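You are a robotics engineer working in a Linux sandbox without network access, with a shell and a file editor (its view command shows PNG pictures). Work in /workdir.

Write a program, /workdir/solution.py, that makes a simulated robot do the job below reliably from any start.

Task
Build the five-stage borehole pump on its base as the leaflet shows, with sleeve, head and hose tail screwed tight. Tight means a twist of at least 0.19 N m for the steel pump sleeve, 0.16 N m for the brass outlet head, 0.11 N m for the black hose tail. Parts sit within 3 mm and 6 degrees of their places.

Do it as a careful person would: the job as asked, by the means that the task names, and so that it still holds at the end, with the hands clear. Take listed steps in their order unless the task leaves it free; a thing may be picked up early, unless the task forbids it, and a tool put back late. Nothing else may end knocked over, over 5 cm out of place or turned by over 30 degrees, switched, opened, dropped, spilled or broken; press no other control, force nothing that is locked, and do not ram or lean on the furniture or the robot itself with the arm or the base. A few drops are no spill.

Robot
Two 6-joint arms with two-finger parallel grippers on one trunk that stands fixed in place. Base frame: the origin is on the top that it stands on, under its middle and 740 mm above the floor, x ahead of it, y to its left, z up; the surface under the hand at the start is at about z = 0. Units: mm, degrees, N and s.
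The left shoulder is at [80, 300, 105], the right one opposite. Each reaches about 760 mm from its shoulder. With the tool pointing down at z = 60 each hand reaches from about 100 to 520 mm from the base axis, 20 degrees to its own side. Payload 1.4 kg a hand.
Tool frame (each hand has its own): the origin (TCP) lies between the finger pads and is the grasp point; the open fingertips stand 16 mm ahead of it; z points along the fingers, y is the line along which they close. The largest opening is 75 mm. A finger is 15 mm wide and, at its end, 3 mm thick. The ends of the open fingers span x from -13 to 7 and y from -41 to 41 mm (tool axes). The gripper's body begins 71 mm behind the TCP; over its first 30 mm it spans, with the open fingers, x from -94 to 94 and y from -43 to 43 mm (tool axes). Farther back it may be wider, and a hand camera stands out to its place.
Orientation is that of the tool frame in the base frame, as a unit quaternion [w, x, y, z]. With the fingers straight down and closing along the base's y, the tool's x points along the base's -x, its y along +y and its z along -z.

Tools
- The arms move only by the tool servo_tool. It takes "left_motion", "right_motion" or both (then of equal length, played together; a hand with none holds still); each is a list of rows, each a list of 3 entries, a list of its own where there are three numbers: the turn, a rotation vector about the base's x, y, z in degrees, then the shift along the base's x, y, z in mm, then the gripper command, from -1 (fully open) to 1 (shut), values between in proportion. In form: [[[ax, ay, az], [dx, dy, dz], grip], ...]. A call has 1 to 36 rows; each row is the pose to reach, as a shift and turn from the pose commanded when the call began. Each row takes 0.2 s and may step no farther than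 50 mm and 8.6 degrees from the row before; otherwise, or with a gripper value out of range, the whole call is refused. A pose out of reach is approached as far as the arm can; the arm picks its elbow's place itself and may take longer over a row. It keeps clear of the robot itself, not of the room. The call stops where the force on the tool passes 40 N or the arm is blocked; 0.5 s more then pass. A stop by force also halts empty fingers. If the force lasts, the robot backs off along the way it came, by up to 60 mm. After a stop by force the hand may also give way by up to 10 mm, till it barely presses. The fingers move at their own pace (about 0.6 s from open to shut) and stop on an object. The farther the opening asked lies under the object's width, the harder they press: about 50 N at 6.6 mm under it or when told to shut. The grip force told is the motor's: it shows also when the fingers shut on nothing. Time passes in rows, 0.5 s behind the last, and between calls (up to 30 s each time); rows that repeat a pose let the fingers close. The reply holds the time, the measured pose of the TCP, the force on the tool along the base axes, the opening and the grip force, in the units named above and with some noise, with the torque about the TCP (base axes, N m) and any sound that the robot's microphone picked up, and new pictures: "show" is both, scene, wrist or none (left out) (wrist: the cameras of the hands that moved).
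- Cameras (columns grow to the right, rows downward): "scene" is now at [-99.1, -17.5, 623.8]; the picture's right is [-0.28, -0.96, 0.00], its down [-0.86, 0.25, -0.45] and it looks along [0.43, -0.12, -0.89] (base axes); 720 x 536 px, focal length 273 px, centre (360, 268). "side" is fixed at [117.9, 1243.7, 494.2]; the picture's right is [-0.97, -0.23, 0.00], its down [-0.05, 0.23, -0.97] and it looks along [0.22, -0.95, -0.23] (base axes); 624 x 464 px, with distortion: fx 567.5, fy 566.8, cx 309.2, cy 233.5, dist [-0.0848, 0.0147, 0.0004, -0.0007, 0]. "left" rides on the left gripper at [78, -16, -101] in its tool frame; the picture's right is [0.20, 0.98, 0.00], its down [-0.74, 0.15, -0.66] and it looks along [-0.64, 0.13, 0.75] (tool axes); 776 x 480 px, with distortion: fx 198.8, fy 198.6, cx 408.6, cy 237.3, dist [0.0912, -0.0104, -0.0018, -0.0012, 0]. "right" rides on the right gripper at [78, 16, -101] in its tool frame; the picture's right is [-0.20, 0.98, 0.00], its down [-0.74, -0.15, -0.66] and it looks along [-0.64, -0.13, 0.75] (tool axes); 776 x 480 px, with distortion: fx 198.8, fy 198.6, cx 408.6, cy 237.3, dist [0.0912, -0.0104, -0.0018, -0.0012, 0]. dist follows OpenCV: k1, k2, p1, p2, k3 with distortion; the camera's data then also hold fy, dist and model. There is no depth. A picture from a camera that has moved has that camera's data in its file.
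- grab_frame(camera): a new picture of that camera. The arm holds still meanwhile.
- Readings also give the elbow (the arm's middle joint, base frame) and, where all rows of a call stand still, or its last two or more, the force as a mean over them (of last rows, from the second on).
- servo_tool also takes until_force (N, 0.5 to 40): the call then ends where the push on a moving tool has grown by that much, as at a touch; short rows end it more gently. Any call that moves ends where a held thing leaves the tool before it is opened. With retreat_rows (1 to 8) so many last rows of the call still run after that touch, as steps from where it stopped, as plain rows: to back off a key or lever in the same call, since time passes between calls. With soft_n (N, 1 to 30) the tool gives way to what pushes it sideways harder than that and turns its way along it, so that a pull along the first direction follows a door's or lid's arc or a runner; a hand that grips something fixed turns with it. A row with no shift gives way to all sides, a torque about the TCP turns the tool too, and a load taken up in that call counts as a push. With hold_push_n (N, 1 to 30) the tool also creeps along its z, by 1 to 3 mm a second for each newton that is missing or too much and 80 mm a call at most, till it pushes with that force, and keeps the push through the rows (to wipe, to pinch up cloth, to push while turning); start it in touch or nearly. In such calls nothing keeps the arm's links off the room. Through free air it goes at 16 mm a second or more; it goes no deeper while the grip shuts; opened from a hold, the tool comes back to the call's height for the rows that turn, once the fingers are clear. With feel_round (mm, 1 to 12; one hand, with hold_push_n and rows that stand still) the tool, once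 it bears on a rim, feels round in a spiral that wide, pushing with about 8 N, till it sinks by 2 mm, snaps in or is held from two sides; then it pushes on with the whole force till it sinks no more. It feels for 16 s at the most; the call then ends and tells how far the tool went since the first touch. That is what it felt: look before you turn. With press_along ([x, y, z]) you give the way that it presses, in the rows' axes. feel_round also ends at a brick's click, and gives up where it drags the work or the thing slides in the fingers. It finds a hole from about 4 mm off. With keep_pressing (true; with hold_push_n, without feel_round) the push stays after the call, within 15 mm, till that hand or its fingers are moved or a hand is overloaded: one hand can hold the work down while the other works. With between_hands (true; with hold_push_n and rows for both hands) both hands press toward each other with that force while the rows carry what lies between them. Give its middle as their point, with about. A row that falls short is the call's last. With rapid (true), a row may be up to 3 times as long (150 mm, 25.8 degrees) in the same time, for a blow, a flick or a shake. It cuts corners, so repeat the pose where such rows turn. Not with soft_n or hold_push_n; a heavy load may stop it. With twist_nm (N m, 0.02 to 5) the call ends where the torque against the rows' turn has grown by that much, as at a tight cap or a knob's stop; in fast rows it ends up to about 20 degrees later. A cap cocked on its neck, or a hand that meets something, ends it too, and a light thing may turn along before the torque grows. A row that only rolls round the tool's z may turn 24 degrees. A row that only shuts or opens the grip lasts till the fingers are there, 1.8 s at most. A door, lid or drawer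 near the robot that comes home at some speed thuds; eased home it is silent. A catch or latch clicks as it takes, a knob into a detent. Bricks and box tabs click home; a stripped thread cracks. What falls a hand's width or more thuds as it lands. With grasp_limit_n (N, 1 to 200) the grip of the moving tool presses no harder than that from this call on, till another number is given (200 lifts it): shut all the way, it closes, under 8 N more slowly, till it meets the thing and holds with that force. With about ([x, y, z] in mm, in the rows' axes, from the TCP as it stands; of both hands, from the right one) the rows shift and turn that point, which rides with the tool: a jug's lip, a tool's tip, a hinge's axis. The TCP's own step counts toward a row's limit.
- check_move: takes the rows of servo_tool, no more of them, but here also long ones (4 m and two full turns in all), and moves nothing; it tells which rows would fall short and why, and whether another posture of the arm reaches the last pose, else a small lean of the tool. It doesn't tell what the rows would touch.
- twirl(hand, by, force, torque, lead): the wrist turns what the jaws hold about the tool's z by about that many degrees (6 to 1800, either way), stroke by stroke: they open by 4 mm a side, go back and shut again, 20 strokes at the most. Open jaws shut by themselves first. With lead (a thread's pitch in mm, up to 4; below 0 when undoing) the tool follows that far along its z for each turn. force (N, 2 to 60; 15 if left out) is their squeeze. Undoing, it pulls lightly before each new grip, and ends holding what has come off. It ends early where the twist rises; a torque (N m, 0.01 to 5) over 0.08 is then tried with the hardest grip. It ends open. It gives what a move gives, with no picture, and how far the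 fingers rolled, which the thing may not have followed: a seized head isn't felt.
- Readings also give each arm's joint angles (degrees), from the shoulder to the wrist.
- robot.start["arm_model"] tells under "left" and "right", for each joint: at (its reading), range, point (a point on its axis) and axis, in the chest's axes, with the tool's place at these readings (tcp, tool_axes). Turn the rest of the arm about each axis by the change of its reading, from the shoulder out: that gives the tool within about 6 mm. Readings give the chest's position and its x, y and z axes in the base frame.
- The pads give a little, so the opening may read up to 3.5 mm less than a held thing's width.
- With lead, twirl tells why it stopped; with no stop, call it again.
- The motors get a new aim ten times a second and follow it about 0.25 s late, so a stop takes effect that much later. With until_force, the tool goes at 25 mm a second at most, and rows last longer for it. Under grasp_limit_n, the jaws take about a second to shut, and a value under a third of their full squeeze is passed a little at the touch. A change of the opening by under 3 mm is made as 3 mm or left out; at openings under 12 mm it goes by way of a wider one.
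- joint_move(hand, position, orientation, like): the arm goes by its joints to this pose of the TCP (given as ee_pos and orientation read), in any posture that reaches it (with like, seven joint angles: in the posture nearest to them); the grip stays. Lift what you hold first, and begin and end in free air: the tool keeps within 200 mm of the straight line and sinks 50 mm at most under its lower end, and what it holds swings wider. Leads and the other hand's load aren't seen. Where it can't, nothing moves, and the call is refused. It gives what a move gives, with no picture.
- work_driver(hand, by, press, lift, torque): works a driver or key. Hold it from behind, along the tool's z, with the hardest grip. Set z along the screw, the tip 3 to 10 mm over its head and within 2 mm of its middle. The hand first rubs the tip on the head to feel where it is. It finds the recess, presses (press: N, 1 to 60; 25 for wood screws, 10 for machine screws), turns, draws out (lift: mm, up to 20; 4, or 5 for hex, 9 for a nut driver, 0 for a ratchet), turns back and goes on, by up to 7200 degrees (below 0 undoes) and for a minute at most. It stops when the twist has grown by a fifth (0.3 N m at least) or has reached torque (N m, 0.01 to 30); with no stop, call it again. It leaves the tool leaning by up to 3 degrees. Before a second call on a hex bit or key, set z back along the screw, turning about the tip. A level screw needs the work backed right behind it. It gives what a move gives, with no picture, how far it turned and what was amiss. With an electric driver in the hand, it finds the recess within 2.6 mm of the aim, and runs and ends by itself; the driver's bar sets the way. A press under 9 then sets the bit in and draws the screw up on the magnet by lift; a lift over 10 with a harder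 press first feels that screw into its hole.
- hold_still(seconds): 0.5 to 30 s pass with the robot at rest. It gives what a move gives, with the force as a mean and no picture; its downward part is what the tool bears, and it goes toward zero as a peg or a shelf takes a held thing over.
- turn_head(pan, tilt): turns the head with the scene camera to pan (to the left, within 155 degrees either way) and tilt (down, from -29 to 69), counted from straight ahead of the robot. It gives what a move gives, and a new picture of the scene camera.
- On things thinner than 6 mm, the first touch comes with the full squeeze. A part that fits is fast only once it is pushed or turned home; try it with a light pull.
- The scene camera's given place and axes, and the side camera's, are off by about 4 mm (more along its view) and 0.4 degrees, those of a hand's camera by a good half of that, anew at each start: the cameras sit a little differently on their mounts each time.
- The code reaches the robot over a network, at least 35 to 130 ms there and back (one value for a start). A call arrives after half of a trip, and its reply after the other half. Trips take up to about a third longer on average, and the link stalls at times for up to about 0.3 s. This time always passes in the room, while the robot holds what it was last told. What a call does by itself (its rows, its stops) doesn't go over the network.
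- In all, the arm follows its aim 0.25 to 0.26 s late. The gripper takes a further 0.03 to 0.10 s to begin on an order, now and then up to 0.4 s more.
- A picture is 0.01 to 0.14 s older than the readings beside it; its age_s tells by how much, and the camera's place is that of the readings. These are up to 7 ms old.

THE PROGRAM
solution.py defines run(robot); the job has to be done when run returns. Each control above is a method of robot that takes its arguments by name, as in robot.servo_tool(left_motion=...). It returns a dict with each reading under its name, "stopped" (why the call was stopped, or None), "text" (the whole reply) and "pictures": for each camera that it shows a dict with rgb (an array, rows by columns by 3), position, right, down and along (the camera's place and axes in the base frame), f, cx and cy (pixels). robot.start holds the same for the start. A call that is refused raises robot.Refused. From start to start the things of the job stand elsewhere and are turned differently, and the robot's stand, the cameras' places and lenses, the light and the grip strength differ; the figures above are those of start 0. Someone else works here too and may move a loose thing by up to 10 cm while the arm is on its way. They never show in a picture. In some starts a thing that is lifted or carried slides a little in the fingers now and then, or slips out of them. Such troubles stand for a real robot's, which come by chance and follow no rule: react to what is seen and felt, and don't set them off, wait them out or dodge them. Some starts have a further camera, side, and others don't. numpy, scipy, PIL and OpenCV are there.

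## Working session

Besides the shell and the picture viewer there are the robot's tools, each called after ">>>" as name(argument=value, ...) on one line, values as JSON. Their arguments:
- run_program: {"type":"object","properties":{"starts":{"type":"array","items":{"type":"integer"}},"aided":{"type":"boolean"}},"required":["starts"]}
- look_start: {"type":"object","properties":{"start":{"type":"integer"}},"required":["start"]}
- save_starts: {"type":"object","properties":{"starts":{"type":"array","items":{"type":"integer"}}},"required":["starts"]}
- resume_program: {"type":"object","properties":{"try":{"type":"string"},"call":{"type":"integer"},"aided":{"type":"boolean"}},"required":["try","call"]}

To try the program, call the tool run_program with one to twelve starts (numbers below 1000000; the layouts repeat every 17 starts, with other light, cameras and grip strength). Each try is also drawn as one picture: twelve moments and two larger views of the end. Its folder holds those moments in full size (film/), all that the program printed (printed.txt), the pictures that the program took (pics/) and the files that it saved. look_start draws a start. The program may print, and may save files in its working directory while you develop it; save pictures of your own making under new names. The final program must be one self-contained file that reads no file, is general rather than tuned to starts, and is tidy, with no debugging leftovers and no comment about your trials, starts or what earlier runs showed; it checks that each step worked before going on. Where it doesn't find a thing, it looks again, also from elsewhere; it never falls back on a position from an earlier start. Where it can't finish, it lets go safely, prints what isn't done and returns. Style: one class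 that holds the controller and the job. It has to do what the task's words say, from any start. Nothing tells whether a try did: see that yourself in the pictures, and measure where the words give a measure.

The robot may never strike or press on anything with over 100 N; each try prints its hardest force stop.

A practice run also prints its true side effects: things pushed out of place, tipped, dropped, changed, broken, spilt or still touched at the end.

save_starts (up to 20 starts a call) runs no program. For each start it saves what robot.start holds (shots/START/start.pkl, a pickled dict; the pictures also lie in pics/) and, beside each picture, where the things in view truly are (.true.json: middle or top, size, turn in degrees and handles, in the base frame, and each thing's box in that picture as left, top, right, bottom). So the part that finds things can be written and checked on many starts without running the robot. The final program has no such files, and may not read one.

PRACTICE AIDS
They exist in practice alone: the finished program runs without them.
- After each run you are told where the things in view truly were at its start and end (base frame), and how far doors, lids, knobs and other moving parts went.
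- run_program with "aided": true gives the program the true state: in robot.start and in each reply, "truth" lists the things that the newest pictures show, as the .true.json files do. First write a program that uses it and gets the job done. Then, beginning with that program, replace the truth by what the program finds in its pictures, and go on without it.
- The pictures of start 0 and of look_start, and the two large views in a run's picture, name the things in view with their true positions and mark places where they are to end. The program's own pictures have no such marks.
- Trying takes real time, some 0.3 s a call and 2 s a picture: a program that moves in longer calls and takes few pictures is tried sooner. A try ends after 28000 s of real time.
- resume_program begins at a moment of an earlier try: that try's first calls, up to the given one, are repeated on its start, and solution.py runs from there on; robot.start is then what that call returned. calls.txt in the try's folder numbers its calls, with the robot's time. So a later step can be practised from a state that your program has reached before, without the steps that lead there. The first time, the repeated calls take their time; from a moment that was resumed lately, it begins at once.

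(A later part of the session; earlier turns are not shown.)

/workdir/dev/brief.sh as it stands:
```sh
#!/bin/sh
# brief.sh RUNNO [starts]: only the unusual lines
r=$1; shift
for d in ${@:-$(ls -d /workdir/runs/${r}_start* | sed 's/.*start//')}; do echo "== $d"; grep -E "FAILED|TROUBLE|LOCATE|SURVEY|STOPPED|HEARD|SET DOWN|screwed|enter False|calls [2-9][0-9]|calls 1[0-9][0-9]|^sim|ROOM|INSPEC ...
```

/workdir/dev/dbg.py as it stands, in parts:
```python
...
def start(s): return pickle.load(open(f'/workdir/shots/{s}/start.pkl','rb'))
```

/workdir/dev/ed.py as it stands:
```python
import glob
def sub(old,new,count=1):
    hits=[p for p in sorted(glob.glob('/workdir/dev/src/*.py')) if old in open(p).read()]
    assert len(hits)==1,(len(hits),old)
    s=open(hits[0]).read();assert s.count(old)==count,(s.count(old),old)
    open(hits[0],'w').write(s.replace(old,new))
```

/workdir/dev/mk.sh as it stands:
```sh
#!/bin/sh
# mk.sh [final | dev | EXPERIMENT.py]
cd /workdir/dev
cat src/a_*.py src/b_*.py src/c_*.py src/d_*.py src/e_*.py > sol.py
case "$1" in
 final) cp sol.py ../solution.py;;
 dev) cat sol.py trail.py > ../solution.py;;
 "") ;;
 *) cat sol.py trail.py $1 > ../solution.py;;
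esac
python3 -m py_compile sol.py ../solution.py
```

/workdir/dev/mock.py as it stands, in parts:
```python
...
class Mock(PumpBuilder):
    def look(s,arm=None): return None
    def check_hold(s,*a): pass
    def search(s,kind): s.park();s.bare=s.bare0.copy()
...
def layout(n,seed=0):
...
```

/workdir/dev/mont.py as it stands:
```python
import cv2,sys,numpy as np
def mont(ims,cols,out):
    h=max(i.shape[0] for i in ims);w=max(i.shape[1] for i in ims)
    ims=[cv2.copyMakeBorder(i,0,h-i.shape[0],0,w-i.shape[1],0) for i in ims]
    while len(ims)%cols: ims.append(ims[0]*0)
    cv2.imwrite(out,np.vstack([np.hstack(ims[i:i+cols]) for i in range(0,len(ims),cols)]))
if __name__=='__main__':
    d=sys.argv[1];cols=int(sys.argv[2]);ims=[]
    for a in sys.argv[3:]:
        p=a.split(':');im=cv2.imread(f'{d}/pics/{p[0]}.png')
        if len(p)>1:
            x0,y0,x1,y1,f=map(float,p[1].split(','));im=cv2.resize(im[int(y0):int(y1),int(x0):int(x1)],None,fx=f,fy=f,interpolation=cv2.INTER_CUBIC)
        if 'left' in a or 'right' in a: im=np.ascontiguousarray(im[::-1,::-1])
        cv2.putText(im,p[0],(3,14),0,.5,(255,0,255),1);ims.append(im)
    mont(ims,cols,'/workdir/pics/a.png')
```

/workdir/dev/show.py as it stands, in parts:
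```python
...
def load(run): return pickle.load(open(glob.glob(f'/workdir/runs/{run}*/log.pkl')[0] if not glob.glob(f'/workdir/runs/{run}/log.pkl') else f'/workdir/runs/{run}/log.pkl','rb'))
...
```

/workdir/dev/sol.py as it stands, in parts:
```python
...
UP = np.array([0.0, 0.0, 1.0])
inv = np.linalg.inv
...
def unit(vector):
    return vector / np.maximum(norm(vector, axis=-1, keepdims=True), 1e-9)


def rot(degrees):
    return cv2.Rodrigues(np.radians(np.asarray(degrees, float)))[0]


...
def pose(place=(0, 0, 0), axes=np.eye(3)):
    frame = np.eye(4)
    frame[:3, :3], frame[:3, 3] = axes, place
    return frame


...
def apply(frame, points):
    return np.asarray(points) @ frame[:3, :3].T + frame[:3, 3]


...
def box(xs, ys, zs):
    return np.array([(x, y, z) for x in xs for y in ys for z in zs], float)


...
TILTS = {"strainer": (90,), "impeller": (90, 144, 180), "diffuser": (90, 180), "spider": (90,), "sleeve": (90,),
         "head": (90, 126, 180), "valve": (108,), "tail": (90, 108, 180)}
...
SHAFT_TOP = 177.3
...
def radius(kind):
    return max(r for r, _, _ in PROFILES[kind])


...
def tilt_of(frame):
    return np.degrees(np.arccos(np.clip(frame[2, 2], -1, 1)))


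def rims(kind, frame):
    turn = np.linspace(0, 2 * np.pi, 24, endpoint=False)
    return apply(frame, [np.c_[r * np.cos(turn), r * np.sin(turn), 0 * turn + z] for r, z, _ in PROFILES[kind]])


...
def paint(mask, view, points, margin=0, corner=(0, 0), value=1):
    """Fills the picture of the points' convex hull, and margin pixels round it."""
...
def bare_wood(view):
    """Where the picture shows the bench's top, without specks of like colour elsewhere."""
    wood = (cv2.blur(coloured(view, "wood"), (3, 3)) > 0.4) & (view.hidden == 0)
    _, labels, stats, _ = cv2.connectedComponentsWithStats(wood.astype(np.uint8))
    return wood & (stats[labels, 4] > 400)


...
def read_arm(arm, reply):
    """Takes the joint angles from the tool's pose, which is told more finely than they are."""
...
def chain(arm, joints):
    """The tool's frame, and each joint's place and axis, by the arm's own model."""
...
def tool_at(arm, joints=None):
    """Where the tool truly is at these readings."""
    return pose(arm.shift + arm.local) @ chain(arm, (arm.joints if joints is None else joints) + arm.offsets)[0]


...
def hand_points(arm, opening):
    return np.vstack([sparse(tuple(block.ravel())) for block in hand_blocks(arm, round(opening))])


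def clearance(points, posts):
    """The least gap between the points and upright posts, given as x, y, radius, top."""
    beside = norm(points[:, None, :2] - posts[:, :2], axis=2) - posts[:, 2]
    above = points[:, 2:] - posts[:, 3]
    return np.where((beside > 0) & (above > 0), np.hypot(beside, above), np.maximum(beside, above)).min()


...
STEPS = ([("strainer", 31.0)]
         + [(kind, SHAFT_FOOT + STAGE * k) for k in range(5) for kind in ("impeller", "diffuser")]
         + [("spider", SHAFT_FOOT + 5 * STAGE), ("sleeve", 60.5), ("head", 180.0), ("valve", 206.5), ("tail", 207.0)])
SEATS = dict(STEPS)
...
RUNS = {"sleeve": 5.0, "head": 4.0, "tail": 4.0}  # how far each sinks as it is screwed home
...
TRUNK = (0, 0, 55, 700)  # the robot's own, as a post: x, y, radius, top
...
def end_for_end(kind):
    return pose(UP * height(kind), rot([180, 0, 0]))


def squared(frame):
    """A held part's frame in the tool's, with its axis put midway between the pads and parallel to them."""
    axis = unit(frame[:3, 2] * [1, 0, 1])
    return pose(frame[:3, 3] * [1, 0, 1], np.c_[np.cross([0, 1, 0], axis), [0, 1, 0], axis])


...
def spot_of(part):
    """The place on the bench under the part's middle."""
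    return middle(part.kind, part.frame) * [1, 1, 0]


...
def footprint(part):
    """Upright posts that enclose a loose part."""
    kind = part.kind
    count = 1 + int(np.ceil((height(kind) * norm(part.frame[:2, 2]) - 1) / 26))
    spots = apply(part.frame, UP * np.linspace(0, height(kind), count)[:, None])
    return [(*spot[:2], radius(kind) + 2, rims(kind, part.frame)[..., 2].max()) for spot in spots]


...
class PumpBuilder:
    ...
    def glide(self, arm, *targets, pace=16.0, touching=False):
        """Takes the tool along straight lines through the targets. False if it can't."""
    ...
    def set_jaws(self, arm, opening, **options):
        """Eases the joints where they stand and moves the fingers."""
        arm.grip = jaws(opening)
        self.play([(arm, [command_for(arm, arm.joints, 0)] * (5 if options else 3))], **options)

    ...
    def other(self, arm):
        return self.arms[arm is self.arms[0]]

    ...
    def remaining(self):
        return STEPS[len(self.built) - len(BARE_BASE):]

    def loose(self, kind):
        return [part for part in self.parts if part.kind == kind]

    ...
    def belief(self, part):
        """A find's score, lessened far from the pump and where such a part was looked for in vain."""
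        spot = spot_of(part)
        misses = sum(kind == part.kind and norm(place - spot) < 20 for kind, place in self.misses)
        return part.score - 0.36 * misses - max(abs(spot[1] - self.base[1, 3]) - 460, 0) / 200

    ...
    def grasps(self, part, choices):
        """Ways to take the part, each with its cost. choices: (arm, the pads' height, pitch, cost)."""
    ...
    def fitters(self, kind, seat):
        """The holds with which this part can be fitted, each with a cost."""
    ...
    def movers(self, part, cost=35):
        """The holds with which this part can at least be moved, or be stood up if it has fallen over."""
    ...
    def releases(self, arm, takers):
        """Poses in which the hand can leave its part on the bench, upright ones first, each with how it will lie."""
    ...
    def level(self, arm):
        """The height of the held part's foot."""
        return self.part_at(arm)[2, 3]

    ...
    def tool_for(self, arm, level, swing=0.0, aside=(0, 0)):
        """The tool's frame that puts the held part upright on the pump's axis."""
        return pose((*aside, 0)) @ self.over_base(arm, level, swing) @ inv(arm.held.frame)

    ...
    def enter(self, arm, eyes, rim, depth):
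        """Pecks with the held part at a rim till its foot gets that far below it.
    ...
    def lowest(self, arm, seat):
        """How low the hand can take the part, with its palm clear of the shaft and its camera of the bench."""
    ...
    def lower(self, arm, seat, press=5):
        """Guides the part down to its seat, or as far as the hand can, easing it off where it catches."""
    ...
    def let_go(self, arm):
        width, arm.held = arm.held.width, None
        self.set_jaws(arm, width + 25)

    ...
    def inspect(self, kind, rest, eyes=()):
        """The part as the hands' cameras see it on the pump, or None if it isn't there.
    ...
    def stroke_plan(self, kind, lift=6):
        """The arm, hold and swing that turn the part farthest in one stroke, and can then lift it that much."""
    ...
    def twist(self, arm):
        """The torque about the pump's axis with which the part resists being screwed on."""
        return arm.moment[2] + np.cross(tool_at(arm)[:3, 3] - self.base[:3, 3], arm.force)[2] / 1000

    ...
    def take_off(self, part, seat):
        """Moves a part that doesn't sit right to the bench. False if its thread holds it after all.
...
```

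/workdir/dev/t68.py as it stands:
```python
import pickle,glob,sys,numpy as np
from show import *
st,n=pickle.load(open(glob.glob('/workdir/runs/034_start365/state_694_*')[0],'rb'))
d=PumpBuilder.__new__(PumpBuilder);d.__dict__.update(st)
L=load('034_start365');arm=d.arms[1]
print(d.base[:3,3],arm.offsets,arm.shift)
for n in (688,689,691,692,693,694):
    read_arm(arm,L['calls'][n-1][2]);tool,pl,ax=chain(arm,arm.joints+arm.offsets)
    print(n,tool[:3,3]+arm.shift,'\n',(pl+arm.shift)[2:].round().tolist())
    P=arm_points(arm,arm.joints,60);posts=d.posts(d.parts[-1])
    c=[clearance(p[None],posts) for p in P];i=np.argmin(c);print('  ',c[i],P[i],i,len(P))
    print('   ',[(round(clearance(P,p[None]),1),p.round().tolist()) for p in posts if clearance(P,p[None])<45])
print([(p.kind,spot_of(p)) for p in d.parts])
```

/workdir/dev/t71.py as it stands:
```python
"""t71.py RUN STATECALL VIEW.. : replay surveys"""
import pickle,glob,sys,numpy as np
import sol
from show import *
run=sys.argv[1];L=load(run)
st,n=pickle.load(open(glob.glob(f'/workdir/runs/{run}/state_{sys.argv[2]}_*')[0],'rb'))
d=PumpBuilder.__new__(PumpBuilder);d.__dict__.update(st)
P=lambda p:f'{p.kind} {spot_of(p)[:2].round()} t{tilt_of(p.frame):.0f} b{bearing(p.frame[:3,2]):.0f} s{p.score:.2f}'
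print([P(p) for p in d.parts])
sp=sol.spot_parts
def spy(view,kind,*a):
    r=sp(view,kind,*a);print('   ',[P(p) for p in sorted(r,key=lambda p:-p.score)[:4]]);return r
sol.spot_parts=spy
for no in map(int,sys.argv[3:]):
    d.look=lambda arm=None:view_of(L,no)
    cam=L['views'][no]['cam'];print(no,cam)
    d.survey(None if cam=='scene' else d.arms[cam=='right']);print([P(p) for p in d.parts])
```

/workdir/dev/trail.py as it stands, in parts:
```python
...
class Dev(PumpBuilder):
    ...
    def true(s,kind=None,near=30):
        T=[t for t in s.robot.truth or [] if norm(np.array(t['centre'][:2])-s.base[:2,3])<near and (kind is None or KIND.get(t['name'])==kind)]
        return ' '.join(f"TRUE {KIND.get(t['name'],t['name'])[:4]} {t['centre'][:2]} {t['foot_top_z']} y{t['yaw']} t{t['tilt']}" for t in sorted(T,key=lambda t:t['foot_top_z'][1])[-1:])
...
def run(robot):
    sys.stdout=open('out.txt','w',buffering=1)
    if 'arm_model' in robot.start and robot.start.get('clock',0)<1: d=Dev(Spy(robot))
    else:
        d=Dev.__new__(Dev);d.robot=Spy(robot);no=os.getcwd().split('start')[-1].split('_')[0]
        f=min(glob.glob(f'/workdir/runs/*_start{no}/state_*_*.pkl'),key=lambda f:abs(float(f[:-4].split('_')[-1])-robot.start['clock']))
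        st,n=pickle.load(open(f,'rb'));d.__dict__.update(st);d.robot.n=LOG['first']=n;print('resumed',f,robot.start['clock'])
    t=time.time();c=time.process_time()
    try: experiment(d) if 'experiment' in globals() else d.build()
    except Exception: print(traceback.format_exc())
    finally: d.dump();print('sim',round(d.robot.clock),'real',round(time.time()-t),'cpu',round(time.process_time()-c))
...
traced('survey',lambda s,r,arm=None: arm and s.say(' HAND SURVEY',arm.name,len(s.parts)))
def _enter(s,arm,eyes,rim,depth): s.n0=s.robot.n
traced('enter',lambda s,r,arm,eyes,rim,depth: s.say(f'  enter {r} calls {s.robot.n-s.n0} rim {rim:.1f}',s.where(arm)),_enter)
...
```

```bash
cd /workdir/dev; cat > p1.py <<'EOF'
from ed import sub
# 1 tilted releases
sub('''        sides = [(sign * tilt,) * 2 for tilt in TILTS[kind] for sign in (1, -1)]
''','''        sides = [(sign * (tilt + more), sign * tilt)
                 for more in (0, 5, -5, 10, -10, 20, -20) for tilt in TILTS[kind] for sign in (1, -1)]
''')
# 2 wrist motor
sub('''    tool, places, _ = chain(arm, joints + arm.offsets)
    points = [apply(tool, hand_points(arm, opening))]
    spine = [*np.linspace(places[2], places[3], 4), places[4]]
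    points += [place + 45 * np.vstack([np.eye(3), -np.eye(3)]) for place in spine]
''','''    tool, places, axes = chain(arm, joints + arm.offsets)
    spine = [*np.linspace(places[2], places[3], 4), places[4] + 25 * axes[4]]
    points = [apply(tool, hand_points(arm, opening))] + [place + 43 * BALL for place in spine]
''')
sub('''    ball = 48 * unit(box([-1, 0, 1], [-1, 0, 1], [-1, 0, 1]))
''','')
sub('''    links = [np.vstack([first + ball, last + ball]) for first, last in zip(places, places[1:])]
''','''    links = [np.vstack([first + 48 * BALL, last + 48 * BALL]) for first, last in zip(places, places[1:])]
''')
sub('''

def make_arm(''','''BALL = unit(box([-1, 0, 1], [-1, 0, 1], [-1, 0, 1]))


def make_arm(''')
# 3 enter
sub('''    def enter(self, arm, eyes, rim, depth):
        """Pecks with the held part at a rim till its foot gets that far below it.
''','''    def enter(self, arm, eyes, rim, rest):
        """Pecks with the held part at a rim till its foot gets past it, on the way to where it is to rest.
''')
sub('''        unguided = arm.held.kind in ("head", "tail")
''','''        unguided, depth = arm.held.kind in ("head", "tail"), min(5, (rim - rest) / 2.5)
''')
sub('''            if self.level(arm) < rim - depth and square:''','''            if self.level(arm) < max(rim - depth, self.lowest(arm, rest)) and square:''')
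sub('''        if not self.enter(arm, eyes, rim, min(5, (rim - rest) / 2.5)):''','''        if not self.enter(arm, eyes, rim, rest):''')
sub('''        """Empties the hands safely and takes them clear."""
''','''        """Empties the hands safely and takes them clear."""
        for arm in self.arms:
            if arm.held:
                self.set_jaws(arm, 0)
''')
# 4 lower
sub('''                swing -= 8 * np.sign(swing)
''','''                swing += np.clip(15 * self.twist(arm), -4, 4) if arm.held.kind == "impeller" else -8 * np.sign(swing)
''')
sub('''        if not self.lower(arm, rest):
            raise RuntimeError("it doesn't slide home")
        self.let_go(arm)
''','''        if not self.lower(arm, rest) and self.level(arm) > rest + FREE_SLIDE:
            raise RuntimeError("it doesn't slide home")
        self.let_go(arm)
        if kind == "valve":  # the fingertips may have dipped into the head's neck
            self.glide(arm, pose(UP * 12) @ tool_at(arm), pace=6, touching=True)
''')
sub('''        for level in np.arange(seat, seat + 55, 5):''','''        for level in np.arange(seat, seat + FREE_SLIDE, 5):''')
sub('''        return seat + 55
''','''        return seat + FREE_SLIDE
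''')
sub('''THREAD_TURNS = 3.0
''','''THREAD_TURNS = 3.0
FREE_SLIDE = 55.0  # how far a part that the hand can take no lower may slide down its guide
''')
# 5 survey
sub('''        wood = bare_wood(view)
        if arm is None:
''','''        wood = bare_wood(view)
        if arm:
            for x, y, size, top in self.furniture:
                paint(region, view, box([x - size, x + size], [y - size, y + size], [0, top]), value=0)
        else:
''')
sub('''        needed = [kind for kind, _ in self.remaining()]
        found = [part for kind in sorted(set(needed))
''','''        found = [part for kind in sorted({kind for kind, _ in self.remaining()})
''')
sub('''        self.parts, taken = [], [TRUNK] + self.furniture
        for part in sorted(found, key=lambda part: -self.belief(part) - (part.kind == "sleeve")):
            free = clearance(spot_of(part)[None], np.array(taken)) > 0.5 * radius(part.kind)
            likely = self.belief(part) > (0.7 if part.kind in self.dropped else 0.9)
            if free and likely and len(self.loose(part.kind)) < needed.count(part.kind):
                self.parts.append(part)
                taken += footprint(part)
''','''        small = [part for part in found if part.kind != "sleeve"]
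        maps = [self.map_of(small + [part]) for part in found if part.kind == "sleeve"] + [self.map_of(small)]
        self.parts = max(maps, key=lambda parts: sum(map(self.claim, parts)))
''')
sub('''    def survey(self, arm=None):
''','''    def claim(self, part):
        """A find's claim to its place. The sleeve's is stronger, as its sheen can look like other parts."""
        return self.belief(part) - 0.9 + (part.kind == "sleeve")

    def map_of(self, found):
        """Those of the finds that are likely, are needed and don't stand in the place of a better one."""
        wanted, parts, taken = [kind for kind, _ in self.remaining()], [], [TRUNK] + self.furniture
        for part in sorted(found, key=self.claim, reverse=True):
            likely = part.kind in wanted and self.belief(part) > (0.7 if part.kind in self.dropped else 0.9)
            if likely and clearance(spot_of(part)[None], np.array(taken)) > 0.5 * radius(part.kind):
                wanted.remove(part.kind)
                parts.append(part)
                taken += footprint(part)
        return parts

    def survey(self, arm=None):
''')
# 6 thread doesn't take
sub('''        if turns is None:
            raise RuntimeError("its thread doesn't take")
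''','''        self.spins = self.spins + 1 if turns is None else 0
        if turns is None:
            if part := self.inspect(kind, SEATS[kind] + RUNS[kind], [arm]):
                self.take_off(part, SEATS[kind])
            raise RuntimeError("its thread doesn't take")
''')
sub('''        self.reversed = kind == "head" and bool(sunk)
''','''        self.reversed = kind == "head" and bool(sunk or self.spins > 1)
''')
sub('''        self.reversed, self.in_doubt = False, True
''','''        self.reversed, self.spins, self.in_doubt = False, 0, True
''')
sub('''        Only one end of the sleeve takes the head's thread; in the other the head drops onto the rim.
''','''        Only one end of the sleeve takes the head's thread; in the other the head drops onto the rim or just spins.
''')
sub('''        self.top_end = None  # which''','''        self.spins = 0  # how often in a row a part has been turned without coming tight
        self.top_end = None  # which''')
# 7 centre, draw_off
sub('''            if not self.glide(arm, self.tool_for(arm, rim + 5, aside=aside), pace=5):
''','''            if not any(self.glide(arm, self.tool_for(arm, rim + 5, aside=aside), pace=5) for _ in range(2)):
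''')
sub('''        while self.level(arm) < clear and stalls < 3:
''','''        while self.level(arm) < clear and stalls < 4:
''')
sub('''            self.glide(arm, pose(UP * min(25, clear + 8 - before)) @ part @ inv(arm.held.frame), pace=6, touching=True)
''','''            pull = min(25, clear + 8 - before) + 12 * stalls
            self.glide(arm, pose(UP * pull) @ part @ inv(arm.held.frame), pace=6, touching=True)
''')
EOF
python3 p1.py && ./mk.sh && python3 - <<'EOF'
import pickle,numpy as np
from sol import *
st=pickle.load(open('../shots/0/start.pkl','rb'))
for n in('left','right'):
    a=make_arm(n,st);t,p,ax=chain(a,a.joints);print(n,p.round(),ax.round(2),t[:3,3])
EOF
python3 t68.py
```

```text
left [[ 60. 300.  64.]
 [ 80. 300. 105.]
 [191. 299. 345.]
 [443. 296. 357.]
 [482. 296. 283.]
 [442. 296. 248.]] [[ 0.    0.   -1.  ]
 [ 0.01  1.    0.  ]
 [ 0.01  1.    0.  ]
 [ 0.01  1.    0.  ]
 [ 1.   -0.01 -0.  ]
 [ 0.    0.01  1.  ]] [398.09929493 294.59980838 117.19950634]
right [[  60. -300.   64.]
 [  80. -300.  105.]
 [ 193. -299.  344.]
 [ 444. -296.  365.]
 [ 483. -296.  290.]
 [ 443. -296.  255.]] [[ 0.    0.    1.  ]
 [-0.01  1.    0.  ]
 [-0.01  1.   -0.  ]
 [-0.01  1.   -0.  ]
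 [-1.   -0.01  0.01]
 [-0.01  0.01 -1.  ]] [ 397.70001008 -293.69995131  125.00033206]
[370.81 -23.15   0.02] [-1.08 -0.36  0.91  0.4  -1.7   0.37] [ 1.03 -1.91  0.  ]
688 [ 329.21 -225.35   99.95] 
 [[124.0, -239.0, 360.0], [289.0, -75.0, 262.0], [299.0, -65.0, 180.0], [282.0, -113.0, 166.0]]
   29.400163913277154 [343.04 -73.38 113.18] 99 526
    [(np.float64(43.6), [371.0, -23.0, 33.0, 70.0]), (np.float64(42.8), [371.0, -23.0, 22.0, 89.0]), (np.float64(37.8), [371.0, -23.0, 28.0, 89.0]), (np.float64(35.7), [371.0, -23.0, 22.0, 108.0]), (np.float64(29.8), [371.0, -23.0, 28.0, 108.0]), (np.float64(35.4), [371.0, -23.0, 22.0, 127.0]), (np.float64(29.4), [371.0, -23.0, 28.0, 127.0]), (np.float64(35.4), [371.0, -23.0, 22.0, 146.0]), (np.float64(29.4), [371.0, -23.0, 28.0, 146.0]), (np.float64(35.4), [371.0, -23.0, 22.0, 165.0]), (np.float64(29.4), [371.0, -23.0, 28.0, 165.0])]
689 [ 334.16 -227.75  104.48] 
 [[127.0, -236.0, 359.0], [290.0, -73.0, 257.0], [299.0, -64.0, 174.0], [284.0, -113.0, 163.0]]
   29.591605107247155 [346.08 -75.16 110.19] 99 526
    [(np.float64(44.3), [371.0, -23.0, 33.0, 70.0]), (np.float64(41.3), [371.0, -23.0, 22.0, 89.0]), (np.float64(36.2), [371.0, -23.0, 28.0, 89.0]), (np.float64(35.6), [371.0, -23.0, 22.0, 108.0]), (np.float64(29.6), [371.0, -23.0, 28.0, 108.0]), (np.float64(35.6), [371.0, -23.0, 22.0, 127.0]), (np.float64(29.6), [371.0, -23.0, 28.0, 127.0]), (np.float64(35.6), [371.0, -23.0, 22.0, 146.0]), (np.float64(29.6), [371.0, -23.0, 28.0, 146.0]), (np.float64(35.6), [371.0, -23.0, 22.0, 165.0]), (np.float64(29.6), [371.0, -23.0, 28.0, 165.0])]
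691 [ 332.93 -227.6   104.11] 
 [[124.0, -240.0, 360.0], [288.0, -76.0, 261.0], [299.0, -65.0, 179.0], [283.0, -114.0, 166.0]]
   29.79720403640387 [345.98 -75.34 114.48] 99 526
    [(np.float64(43.8), [371.0, -23.0, 22.0, 89.0]), (np.float64(38.9), [371.0, -23.0, 28.0, 89.0]), (np.float64(36.3), [371.0, -23.0, 22.0, 108.0]), (np.float64(30.4), [371.0, -23.0, 28.0, 108.0]), (np.float64(35.8), [371.0, -23.0, 22.0, 127.0]), (np.float64(29.8), [371.0, -23.0, 28.0, 127.0]), (np.float64(35.8), [371.0, -23.0, 22.0, 146.0]), (np.float64(29.8), [371.0, -23.0, 28.0, 146.0]), (np.float64(35.8), [371.0, -23.0, 22.0, 165.0]), (np.float64(29.8), [371.0, -23.0, 28.0, 165.0])]
692 [ 335.37 -220.48   85.37] 
 [[122.0, -241.0, 361.0], [283.0, -81.0, 253.0], [299.0, -65.0, 172.0], [284.0, -112.0, 154.0]]
   23.614712051613054 [348.54 -69.71 108.96] 99 526
    [(np.float64(35.7), [371.0, -23.0, 33.0, 70.0]), (np.float64(42.7), [371.0, -23.0, 31.0, 61.0]), (np.float64(35.6), [371.0, -23.0, 22.0, 89.0]), (np.float64(30.7), [371.0, -23.0, 28.0, 89.0]), (np.float64(29.6), [371.0, -23.0, 22.0, 108.0]), (np.float64(23.6), [371.0, -23.0, 28.0, 108.0]), (np.float64(29.6), [371.0, -23.0, 22.0, 127.0]), (np.float64(23.6), [371.0, -23.0, 28.0, 127.0]), (np.float64(29.6), [371.0, -23.0, 22.0, 146.0]), (np.float64(23.6), [371.0, -23.0, 28.0, 146.0]), (np.float64(29.6), [371.0, -23.0, 22.0, 165.0]), (np.float64(23.6), [371.0, -23.0, 28.0, 165.0])]
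693 [ 334.86 -220.03   85.86] 
 [[121.0, -242.0, 361.0], [283.0, -81.0, 254.0], [299.0, -65.0, 174.0], [283.0, -112.0, 156.0]]
   23.460764103559235 [348.55 -69.55 110.92] 99 526
    [(np.float64(36.4), [371.0, -23.0, 33.0, 70.0]), (np.float64(44.9), [371.0, -23.0, 7.0, 177.0]), (np.float64(43.4), [371.0, -23.0, 31.0, 61.0]), (np.float64(36.6), [371.0, -23.0, 22.0, 89.0]), (np.float64(31.8), [371.0, -23.0, 28.0, 89.0]), (np.float64(29.6), [371.0, -23.0, 22.0, 108.0]), (np.float64(23.6), [371.0, -23.0, 28.0, 108.0]), (np.float64(29.5), [371.0, -23.0, 22.0, 127.0]), (np.float64(23.5), [371.0, -23.0, 28.0, 127.0]), (np.float64(29.5), [371.0, -23.0, 22.0, 146.0]), (np.float64(23.5), [371.0, -23.0, 28.0, 146.0]), (np.float64(29.5), [371.0, -23.0, 22.0, 165.0]), (np.float64(23.5), [371.0, -23.0, 28.0, 165.0])]
694 [ 331.13 -228.04  104.22] 
 [[127.0, -236.0, 359.0], [291.0, -73.0, 259.0], [299.0, -64.0, 176.0], [283.0, -114.0, 165.0]]
   30.985427633363898 [343.64 -75.5  110.22] 99 526
    [(np.float64(42.5), [371.0, -23.0, 22.0, 89.0]), (np.float64(37.3), [371.0, -23.0, 28.0, 89.0]), (np.float64(37.0), [371.0, -23.0, 22.0, 108.0]), (np.float64(31.0), [371.0, -23.0, 28.0, 108.0]), (np.float64(37.0), [371.0, -23.0, 22.0, 127.0]), (np.float64(31.0), [371.0, -23.0, 28.0, 127.0]), (np.float64(37.0), [371.0, -23.0, 22.0, 146.0]), (np.float64(31.0), [371.0, -23.0, 28.0, 146.0]), (np.float64(37.0), [371.0, -23.0, 22.0, 165.0]), (np.float64(31.0), [371.0, -23.0, 28.0, 165.0])]
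[('tail', array([ 472.88, -196.83,    0.  ])), ('head', array([ 400., -430.,    0.])), ('sleeve', array([ 350., -280.,    0.]))]
```

```bash
cd /workdir/dev; export OMP_NUM_THREADS=1; python3 - <<'EOF'
from ed import sub
sub('''    spine = [*np.linspace(places[2], places[3], 4), places[4] + 25 * axes[4]]
''','''    motor = places[4] + 25 * axes[4] * np.sign(axes[4] @ (places[4] - places[5]))
    spine = [*np.linspace(places[2], places[3], 4), motor]
''')
EOF
./mk.sh; python3 t68.py | grep -v "np.float" ; python3 t71.py 034_start370 443 163 165 | grep -v "^    "; cat > t72.py <<'EOF'
import pickle,glob,sys,time,numpy as np
from show import *
st,n=pickle.load(open(glob.glob('/workdir/runs/034_start367/state_729_*')[0] if glob.glob('/workdir/runs/034_start367/state_729_*') else glob.glob('/workdir/runs/034_start367/state_656_*')[0],'rb'))
d=PumpBuilder.__new__(PumpBuilder);d.__dict__.update(st);d.spins=0
print(n,[a.held for a in d.arms])
arm,grip,sw=d.stroke_plan('sleeve',SHAFT_TOP+15-60.5);print(arm.name,sw)
L=load('034_start367');read_arm(arm,L['calls'][728][2]);read_arm(d.other(arm),L['calls'][728][2])
d.built.pop();d.top_end=np.zeros(3)
for tip in (-4,-2,0,2,4):
    arm.held=SimpleNamespace(kind='sleeve',width=58,frame=squared(pose(axes=rot([0,tip,0]))@inv(grip)@end_for_end('sleeve')))
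    t=time.time()
    R=list(islice(d.releases(arm,d.arms),30));print(tip,len(R),time.time()-t,[(round(tilt_of(f)),spot_of(p)[:2]) for f,h,p in R[:6]])
EOF
python3 t72.py
```

```text
[370.81 -23.15   0.02] [-1.08 -0.36  0.91  0.4  -1.7   0.37] [ 1.03 -1.91  0.  ]
688 [ 329.21 -225.35   99.95] 
 [[124.0, -239.0, 360.0], [289.0, -75.0, 262.0], [299.0, -65.0, 180.0], [282.0, -113.0, 166.0]]
   1.963383025522365 [340.85 -23.54 147.21] 523 526
689 [ 334.16 -227.75  104.48] 
 [[127.0, -236.0, 359.0], [290.0, -73.0, 257.0], [299.0, -64.0, 174.0], [284.0, -113.0, 163.0]]
   0.25176538203976406 [358.58 -46.91 165.65] 521 526
691 [ 332.93 -227.6   104.11] 
 [[124.0, -240.0, 360.0], [288.0, -76.0, 261.0], [299.0, -65.0, 179.0], [283.0, -114.0, 166.0]]
   2.049880168537534 [340.77 -23.89 146.19] 523 526
692 [ 335.37 -220.48   85.37] 
 [[122.0, -241.0, 361.0], [283.0, -81.0, 253.0], [299.0, -65.0, 172.0], [284.0, -112.0, 154.0]]
   0.8065698769601681 [359.2  -47.68 166.21] 521 526
693 [ 334.86 -220.03   85.86] 
 [[121.0, -242.0, 361.0], [283.0, -81.0, 254.0], [299.0, -65.0, 174.0], [283.0, -112.0, 156.0]]
   1.749887697468214 [341.06 -23.09 143.5 ] 523 526
694 [ 331.13 -228.04  104.22] 
 [[127.0, -236.0, 359.0], [291.0, -73.0, 259.0], [299.0, -64.0, 176.0], [283.0, -114.0, 165.0]]
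   1.9361461255635355 [340.88 -22.99 142.73] 523 526
[('tail', array([ 472.88, -196.83,    0.  ])), ('head', array([ 400., -430.,    0.])), ('sleeve', array([ 350., -280.,    0.]))]
['sleeve [483. 162.] t90 b20 s1.41', 'head [151. -28.] t0 b0 s1.76', 'valve [370. -99.] t0 b0 s1.74', 'tail [ 338. -423.] t0 b0 s1.54', 'spider [189. 114.] t0 b0 s1.20']
163 scene
['sleeve [128.  84.] t90 b40 s1.35', 'valve [370. -99.] t0 b0 s1.74', 'head [151. -28.] t0 b0 s1.72', 'spider [452. 150.] t0 b0 s1.64', 'tail [ 338. -423.] t0 b0 s1.52']
165 scene
['sleeve [133.  81.] t90 b40 s1.34', 'head [151. -28.] t0 b0 s1.74', 'valve [370. -99.] t0 b0 s1.73', 'spider [452. 150.] t0 b0 s1.64', 'tail [ 338. -423.] t0 b0 s1.50']
656 [None, None]
left 50
-4 30 1.9707095623016357 [(95, array([ 340., -110.])), (95, array([ 340., -110.])), (95, array([340., 270.])), (95, array([340., 270.])), (95, array([ 380., -110.])), (95, array([310., 290.]))]
-2 30 2.2904751300811768 [(90, array([ 340., -110.])), (90, array([340., 270.])), (90, array([340., 270.])), (90, array([ 380., -110.])), (90, array([310., 290.])), (90, array([310., 290.]))]
0 30 2.8783118724823 [(90, array([ 340., -110.])), (90, array([340., 270.])), (90, array([340., 270.])), (90, array([ 380., -110.])), (90, array([310., 290.])), (90, array([310., 290.]))]
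2 30 2.9138858318328857 [(90, array([ 340., -110.])), (90, array([ 340., -110.])), (90, array([340., 270.])), (90, array([340., 270.])), (90, array([ 380., -110.])), (90, array([310., 290.]))]
4 30 2.3627965450286865 [(90, array([ 340., -110.])), (90, array([ 340., -110.])), (90, array([340., 270.])), (90, array([340., 270.])), (90, array([ 380., -110.])), (90, array([310., 290.]))]
```

```bash
cd /workdir/dev; export OMP_NUM_THREADS=1; (timeout 560 python3 mock.py 1 0 1 2 3 4 5 6 7 > m1.txt 2>&1 & timeout 560 python3 mock.py 1 8 9 10 11 12 13 14 16 > m2.txt 2>&1; wait); cat m1.txt m2.txt
```

```text
Traceback (most recent call last):
  File "/workdir/dev/mock.py", line 56, in <module>
    s.unscrew=lambda k:a;s.turn_sleeve_over();s.built.append(STEPS[11]);put(s,*STEPS[12]);s.out.append('|')
                         ~~~~~~~~~~~~~~~~~~^^
  File "/workdir/dev/sol.py", line 1809, in turn_sleeve_over
    self.centre(arm, eyes, level)
    ~~~~~~~~~~~^^^^^^^^^^^^^^^^^^
  File "/workdir/dev/sol.py", line 1482, in centre
    self.sight(arm, eyes, rim)
    ~~~~~~~~~~^^^^^^^^^^^^^^^^
  File "/workdir/dev/sol.py", line 1449, in sight
    measures.append(self.compare(view, kind, part, level))
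                    ~~~~~~~~~~~~^^^^^^^^^^^^^^^^^^^^^^^^^
  File "/workdir/dev/sol.py", line 1430, in compare
    paint_part(view.hidden, view, kind, part.frame, 2)
               ^^^^^^^^^^^
AttributeError: 'NoneType' object has no attribute 'hidden'
Traceback (most recent call last):
  File "/workdir/dev/mock.py", line 56, in <module>
    s.unscrew=lambda k:a;s.turn_sleeve_over();s.built.append(STEPS[11]);put(s,*STEPS[12]);s.out.append('|')
                         ~~~~~~~~~~~~~~~~~~^^
  File "/workdir/dev/sol.py", line 1809, in turn_sleeve_over
    self.centre(arm, eyes, level)
    ~~~~~~~~~~~^^^^^^^^^^^^^^^^^^
  File "/workdir/dev/sol.py", line 1482, in centre
    self.sight(arm, eyes, rim)
    ~~~~~~~~~~^^^^^^^^^^^^^^^^
  File "/workdir/dev/sol.py", line 1449, in sight
    measures.append(self.compare(view, kind, part, level))
                    ~~~~~~~~~~~~^^^^^^^^^^^^^^^^^^^^^^^^^
  File "/workdir/dev/sol.py", line 1430, in compare
    paint_part(view.hidden, view, kind, part.frame, 2)
               ^^^^^^^^^^^
AttributeError: 'NoneType' object has no attribute 'hidden'
```

```bash
cd /workdir/dev; export OMP_NUM_THREADS=1; sed -i 's/    def check_hold(s,\*a): pass/    def check_hold(s,*a): pass\n    def sight(s,*a): pass/' mock.py; (timeout 570 python3 mock.py 1 0 1 2 3 4 5 6 7 > m1.txt 2>&1 & timeout 570 python3 mock.py 1 8 9 10 11 12 13 14 16 > m2.txt 2>&1; wait); cat m1.txt m2.txt
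```

```text
0 163 sle:l70/38 Sr50 |FLIP hea:l44/37 hea:r44/46 >[ 400. -430.]t0(3s) undo r50 >[350. 170.]t90(20s) sle:l90/39 | hea:r44/20 Sr50 val:r40/24 tai:r44/33 Sr50
1 166 dif:l42/45 imp:l40/36 sle:l90/39 Sr50 |FLIP hea:r44/26 hea:r44/46 >[ 400. -430.]t0(3s) undo r50 >[ 290. -210.]t90(36s) sle:r80/35 | hea:r44/20 Sr50 val:l40/22 tai:r44/20 Sr50
2 190 sle:l90/68 Sr50 |FLIP hea:r44/23 hea:r44/46 >[ 410. -400.]t0(5s) undo r50 >[ 340. -240.]t90(36s) sle:r60/25 | hea:r44/20 Sr50 val:r40/43 tai:r44/22 Sr50
8 208 sle:l90/54 Sr50 |FLIP hea:r44/49 hea:r44/47 >[ 410. -400.]t0(4s) undo r50 >[ 340. -260.]t90(36s) sle:r80/37 | hea:r44/21 Sr50 val:r48/44 tai:r44/22 Sr50
9 177 str:l44/35 sle:l90/40 Sr50 |FLIP hea:l44/35 hea:r44/47 >[ 400. -430.]t0(4s) undo r50 >[ 250. -190.]t90(39s) sle:r60/24 | hea:r44/20 Sr50 val:r40/18 tai:r44/21 Sr50
10 136 dif:l42/41 dif:l30/56 imp:l40/44 sle:l80/66 Sl50 |FLIP hea:r44/28 hea:l44/45 >[400. 430.]t0(3s) undo l50 >[ 340. -110.]t90(7s) sle:r90/41 | hea:l44/19 Sl50 ERROR it is nowhere to be seen
```

```bash
cd /workdir/dev; export OMP_NUM_THREADS=1; cat > t73.py <<'EOF'
import sys
import mock,sol
from mock import *
new=sol.arm_points
def old(arm, joints, opening):
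    tool, places, _ = chain(arm, joints + arm.offsets)
    points = [apply(tool, hand_points(arm, opening))]
    spine = [*np.linspace(places[2], places[3], 4), places[4]]
    points += [place + 45 * np.vstack([np.eye(3), -np.eye(3)]) for place in spine]
    if arm.held:
        points.append(rims(arm.held.kind, tool @ arm.held.frame)[:, ::3].reshape(-1, 3))
    return np.vstack(points) + arm.shift
for n in map(int,sys.argv[1:]):
  for kind in ('spider','sleeve','head','valve','tail'):
    o=[]
    for seed in (1,2):
      s=layout(n,seed);k=[x for x,_ in STEPS].index(kind);s.built+=STEPS[:k];s.parts=[p for p in s.parts if p.kind in [x for x,_ in STEPS[k:]]]
      if not s.loose(kind): continue
      p=s.loose(kind)[0];F=s.fitters(kind,SEATS[kind])
      for f in (old,new):
        sol.arm_points=f
        w=s.grasps(p,F);c=min((x.cost for x in w),default=-1);m=-2
        if not 0<c<55: m=min((x.cost for x in s.grasps(p,s.movers(p,0))),default=-1)
        o.append(f'{c:.0f}/{m:.0f}')
    if any(not x.endswith('/-2') for x in o): print(n,kind,spot_of(p)[:2],s.base[:2,3],o,flush=True)
EOF
(timeout 570 python3 t73.py 10 0 1 2 3 4 5 6 > m1.txt 2>&1 & timeout 570 python3 t73.py 7 8 9 11 12 13 14 16 > m2.txt 2>&1; wait); cat m1.txt m2.txt
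```

```text
10 sleeve [582. 451.] [372.  80.] ['64/44', '66/44', '63/43', '65/43']
10 valve [ 626. -147.] [372.  80.] ['-1/-1', '-1/-1', '-1/-1', '-1/-1']
2 sleeve [456.  92.] [372. -20.] ['57/28', '68/38', '56/27', '67/37']
5 sleeve [463.  19.] [372. -20.] ['62/42', '77/58', '-1/58', '-1/77']
7 sleeve [465.  19.] [372. -20.] ['81/50', '88/50', '86/52', '86/52']
7 head [ 673. -295.] [372. -20.] ['-1/-1', '-1/-1', '-1/-1', '-1/-1']
16 sleeve [481. 130.] [ 372. -121.] ['64/16', '64/16', '56/18', '56/18']
16 valve [ 445. -123.] [ 372. -121.] ['-1/51', '-1/51', '-1/50', '-1/50']
```

```bash
cd /workdir/dev; export OMP_NUM_THREADS=1; grep -h "pick" ../runs/034_start367/out.txt | tail -4; grep -h "pick.*head" ../runs/030_start347/out.txt; cat > t74.py <<'EOF'
import pickle,glob,sys,time,numpy as np
from show import *
st,n=pickle.load(open(glob.glob('/workdir/runs/034_start367/state_656_*')[0],'rb'))
d=PumpBuilder.__new__(PumpBuilder);d.__dict__.update(st);d.spins=0
print([(p.kind,spot_of(p)[:2],p.score) for p in d.parts])
for p in d.parts:
    print(p.kind,min((w.cost for w in d.grasps(p,d.fitters(p.kind,SEATS[p.kind]))),default=None),min((w.cost for w in d.grasps(p,d.movers(p,0))),default=None))
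print(np.array([f for f in d.furniture if f[3]==50 and f[0]<700])[:,:2].round().tolist())
EOF
python3 t74.py; python3 - <<'EOF'
import json,glob
for n in (10,7):
  for f in glob.glob(f'/workdir/shots/{n}/pics/*scene*.true.json'):
    print(n,[(t['name'][-8:],t['centre']) for t in json.load(open(f))['things'] if any(k in t['name'] for k in('valve','head','tail','leaf','sleeve'))])
EOF
```

```text
[439 1077s v157 f247]  pick l h40 c21 spider [421. 489.   6.] t0 b0 s1.63
[467 1152s v168 f263]  pick l h80 c80 sleeve [597. 446.  30.] t90 b90 s1.51
[603 1469s v180 f289]  pick r h44 c27 head [ 557. -319.   19.] t0 b0 s1.49
[643 1539s v198 f323]  pick l h44 c48 head [377.  80. 198.] t2 b-6 s3.00
[559 1216s v158 f243]  pick r h52 c71 head [ 674. -295.   19.] t0 b0 s1.52
[('valve', array([ 627.75, -145.92]), 1.4491288661956787), ('tail', array([ 439.56, -268.58]), 1.4055941104888916), ('head', array([400., 430.]), 2)]
valve 46.550370458278664 25.06194267739782
tail 23.170996384560546 10.079829900389631
head 19.379589348973653 9.72738532323809
[[642.0, -90.0], [620.0, 331.0], [620.0, 316.0], [620.0, 301.0], [620.0, 286.0], [620.0, 271.0], [620.0, 256.0], [617.0, 241.0], [617.0, 226.0], [617.0, 211.0], [617.0, 196.0], [613.0, 180.0], [613.0, 165.0], [613.0, 150.0], [613.0, 136.0], [613.0, 121.0], [613.0, 106.0], [613.0, 91.0], [613.0, 76.0], [613.0, 61.0], [613.0, 46.0], [613.0, 31.0], [613.0, 16.0], [613.0, 1.0], [613.0, -14.0], [613.0, -29.0], [613.0, -44.0], [613.0, -59.0], [613.0, -74.0]]
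10 [('ck valve', [626.0, -147.0, 13.0]), ('p sleeve', [582.0, 451.0, 30.0]), ('let head', [556.0, -321.0, 19.0]), ('ose tail', [438.0, -273.0, 23.0])]
7 [('ck valve', [422.0, -310.0, 13.0]), ('p sleeve', [465.0, 19.0, 30.0]), ('let head', [673.0, -295.0, 19.0]), ('ose tail', [387.0, -464.0, 23.0])]
```

```bash
cd /workdir/dev; sed -i "s/st,n=pickle.load(open(f,'rb'));d.__dict__.update(st);/st,n=pickle.load(open(f,'rb'));d.spins=0;d.__dict__.update(st);/; s/def _enter(s,arm,eyes,rim,depth)/def _enter(s,arm,eyes,rim,rest)/" trail.py; ./mk.sh dev; awk 'length>120' sol.py
```

```text
(no output)
```

>>> resume_program(try="034_start367", call=656)

```text
start 367: the program ran to its end; ended at 2720 s after 544 calls; force stops 0; side effects: none; picture: runs/035_start367/film.png
truly, at the start (base frame, mm): strainer ring middle [432.0, 223.0, 15.0], turned 180.0 degrees; orange stage impeller middle [194.0, -96.0, 9.0], turned -2.0 degrees; grey diffuser middle [375.0, -97.0, 10.0], turned 55.0 degrees; orange stage impeller middle [345.0, 168.0, 9.0], turned 151.0 degrees; grey diffuser middle [502.0, -70.0, 10.0], turned -82.0 degrees; orange stage impeller middle [291.0, 71.0, 9.0], turned -180.0 degrees; grey diffuser middle [468.0, 46.0, 10.0], turned 12.0 degrees; orange stage impeller middle [186.0, 212.0, 9.0], turned -156.0 degrees; grey diffuser middle [475.0, 130.0, 10.0], turned -27.0 degrees; orange stage impeller middle [269.0, 282.0, 9.0], turned -29.0 degrees; grey diffuser middle [308.0, -234.0, 10.0], turned 123.0 degrees; white bearing spider middle [408.0, 489.0, 6.0], turned -94.0 degrees; red check valve middle [626.0, -147.0, 13.0], turned -6.0 degrees; steel pump sleeve middle [582.0, 451.0, 30.0], turned -86.0 degrees; brass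 outlet head middle [556.0, -321.0, 19.0], turned -81.0 degrees; black hose tail middle [438.0, -273.0, 23.0], turned 122.0 degrees
truly, at the end (base frame, mm): strainer ring middle [370.0, 80.0, 47.0], turned 165.0 degrees; orange stage impeller middle [370.0, 80.0, 100.0], turned 25.0 degrees; orange stage impeller middle [370.0, 80.0, 138.0], turned -153.0 degrees; grey diffuser middle [370.0, 80.0, 81.0], turned -89.0 degrees; orange stage impeller middle [370.0, 80.0, 157.0], turned 149.0 degrees; grey diffuser middle [370.0, 79.0, 119.0], turned -38.0 degrees; orange stage impeller middle [370.0, 80.0, 119.0], turned -94.0 degrees; grey diffuser middle [370.0, 79.0, 100.0], turned -8.0 degrees; orange stage impeller middle [370.0, 80.0, 81.0], turned -90.0 degrees; grey diffuser middle [370.0, 79.0, 138.0], turned 147.0 degrees; white bearing spider middle [369.0, 80.0, 173.0], turned 172.0 degrees; red check valve middle [370.0, 79.0, 221.0], turned -5.0 degrees; steel pump sleeve middle [370.0, 80.0, 126.0], turned -115.0 degrees; brass outlet head middle [370.0, 80.0, 201.0], turned -43.0 degrees; black hose tail middle [370.0, 80.0, 232.0], turned 172.0 degrees
```

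```bash
cd /workdir/dev; ./brief.sh 035; tail -3 ../runs/035_start367/out.txt
```

```text
== 367
[656 1569s v-1 f-1] ===== 13 head  REVERSED
[719 1764s]   unscrewed l [-7.2  3.2 91.8] tilt [ 2.7 -1. ] F [ 2.6  1.1 -2.4] o 59.2
[737 1818s]   draw_off True l [ -0.8  -1.5 192.6] tilt [0.3 0. ] F [-2.  -0.6 -4.8] o 59.2
[744 1840s]  SET DOWN sleeve [ 340. -110.   30.] t90 b4 s2.00
[744 1840s] ===== 11 spider DOUBT 
[749 1855s]   INSPECT [ 0.2 -0.4  0.2 -0.4  0.2] 3.0 
sim 2720 real 1818 cpu 141
[1197 2713s v69 f121]   screwed tail left 3.0111111111111106
The pump is built.
sim 2720 real 1818 cpu 141
```

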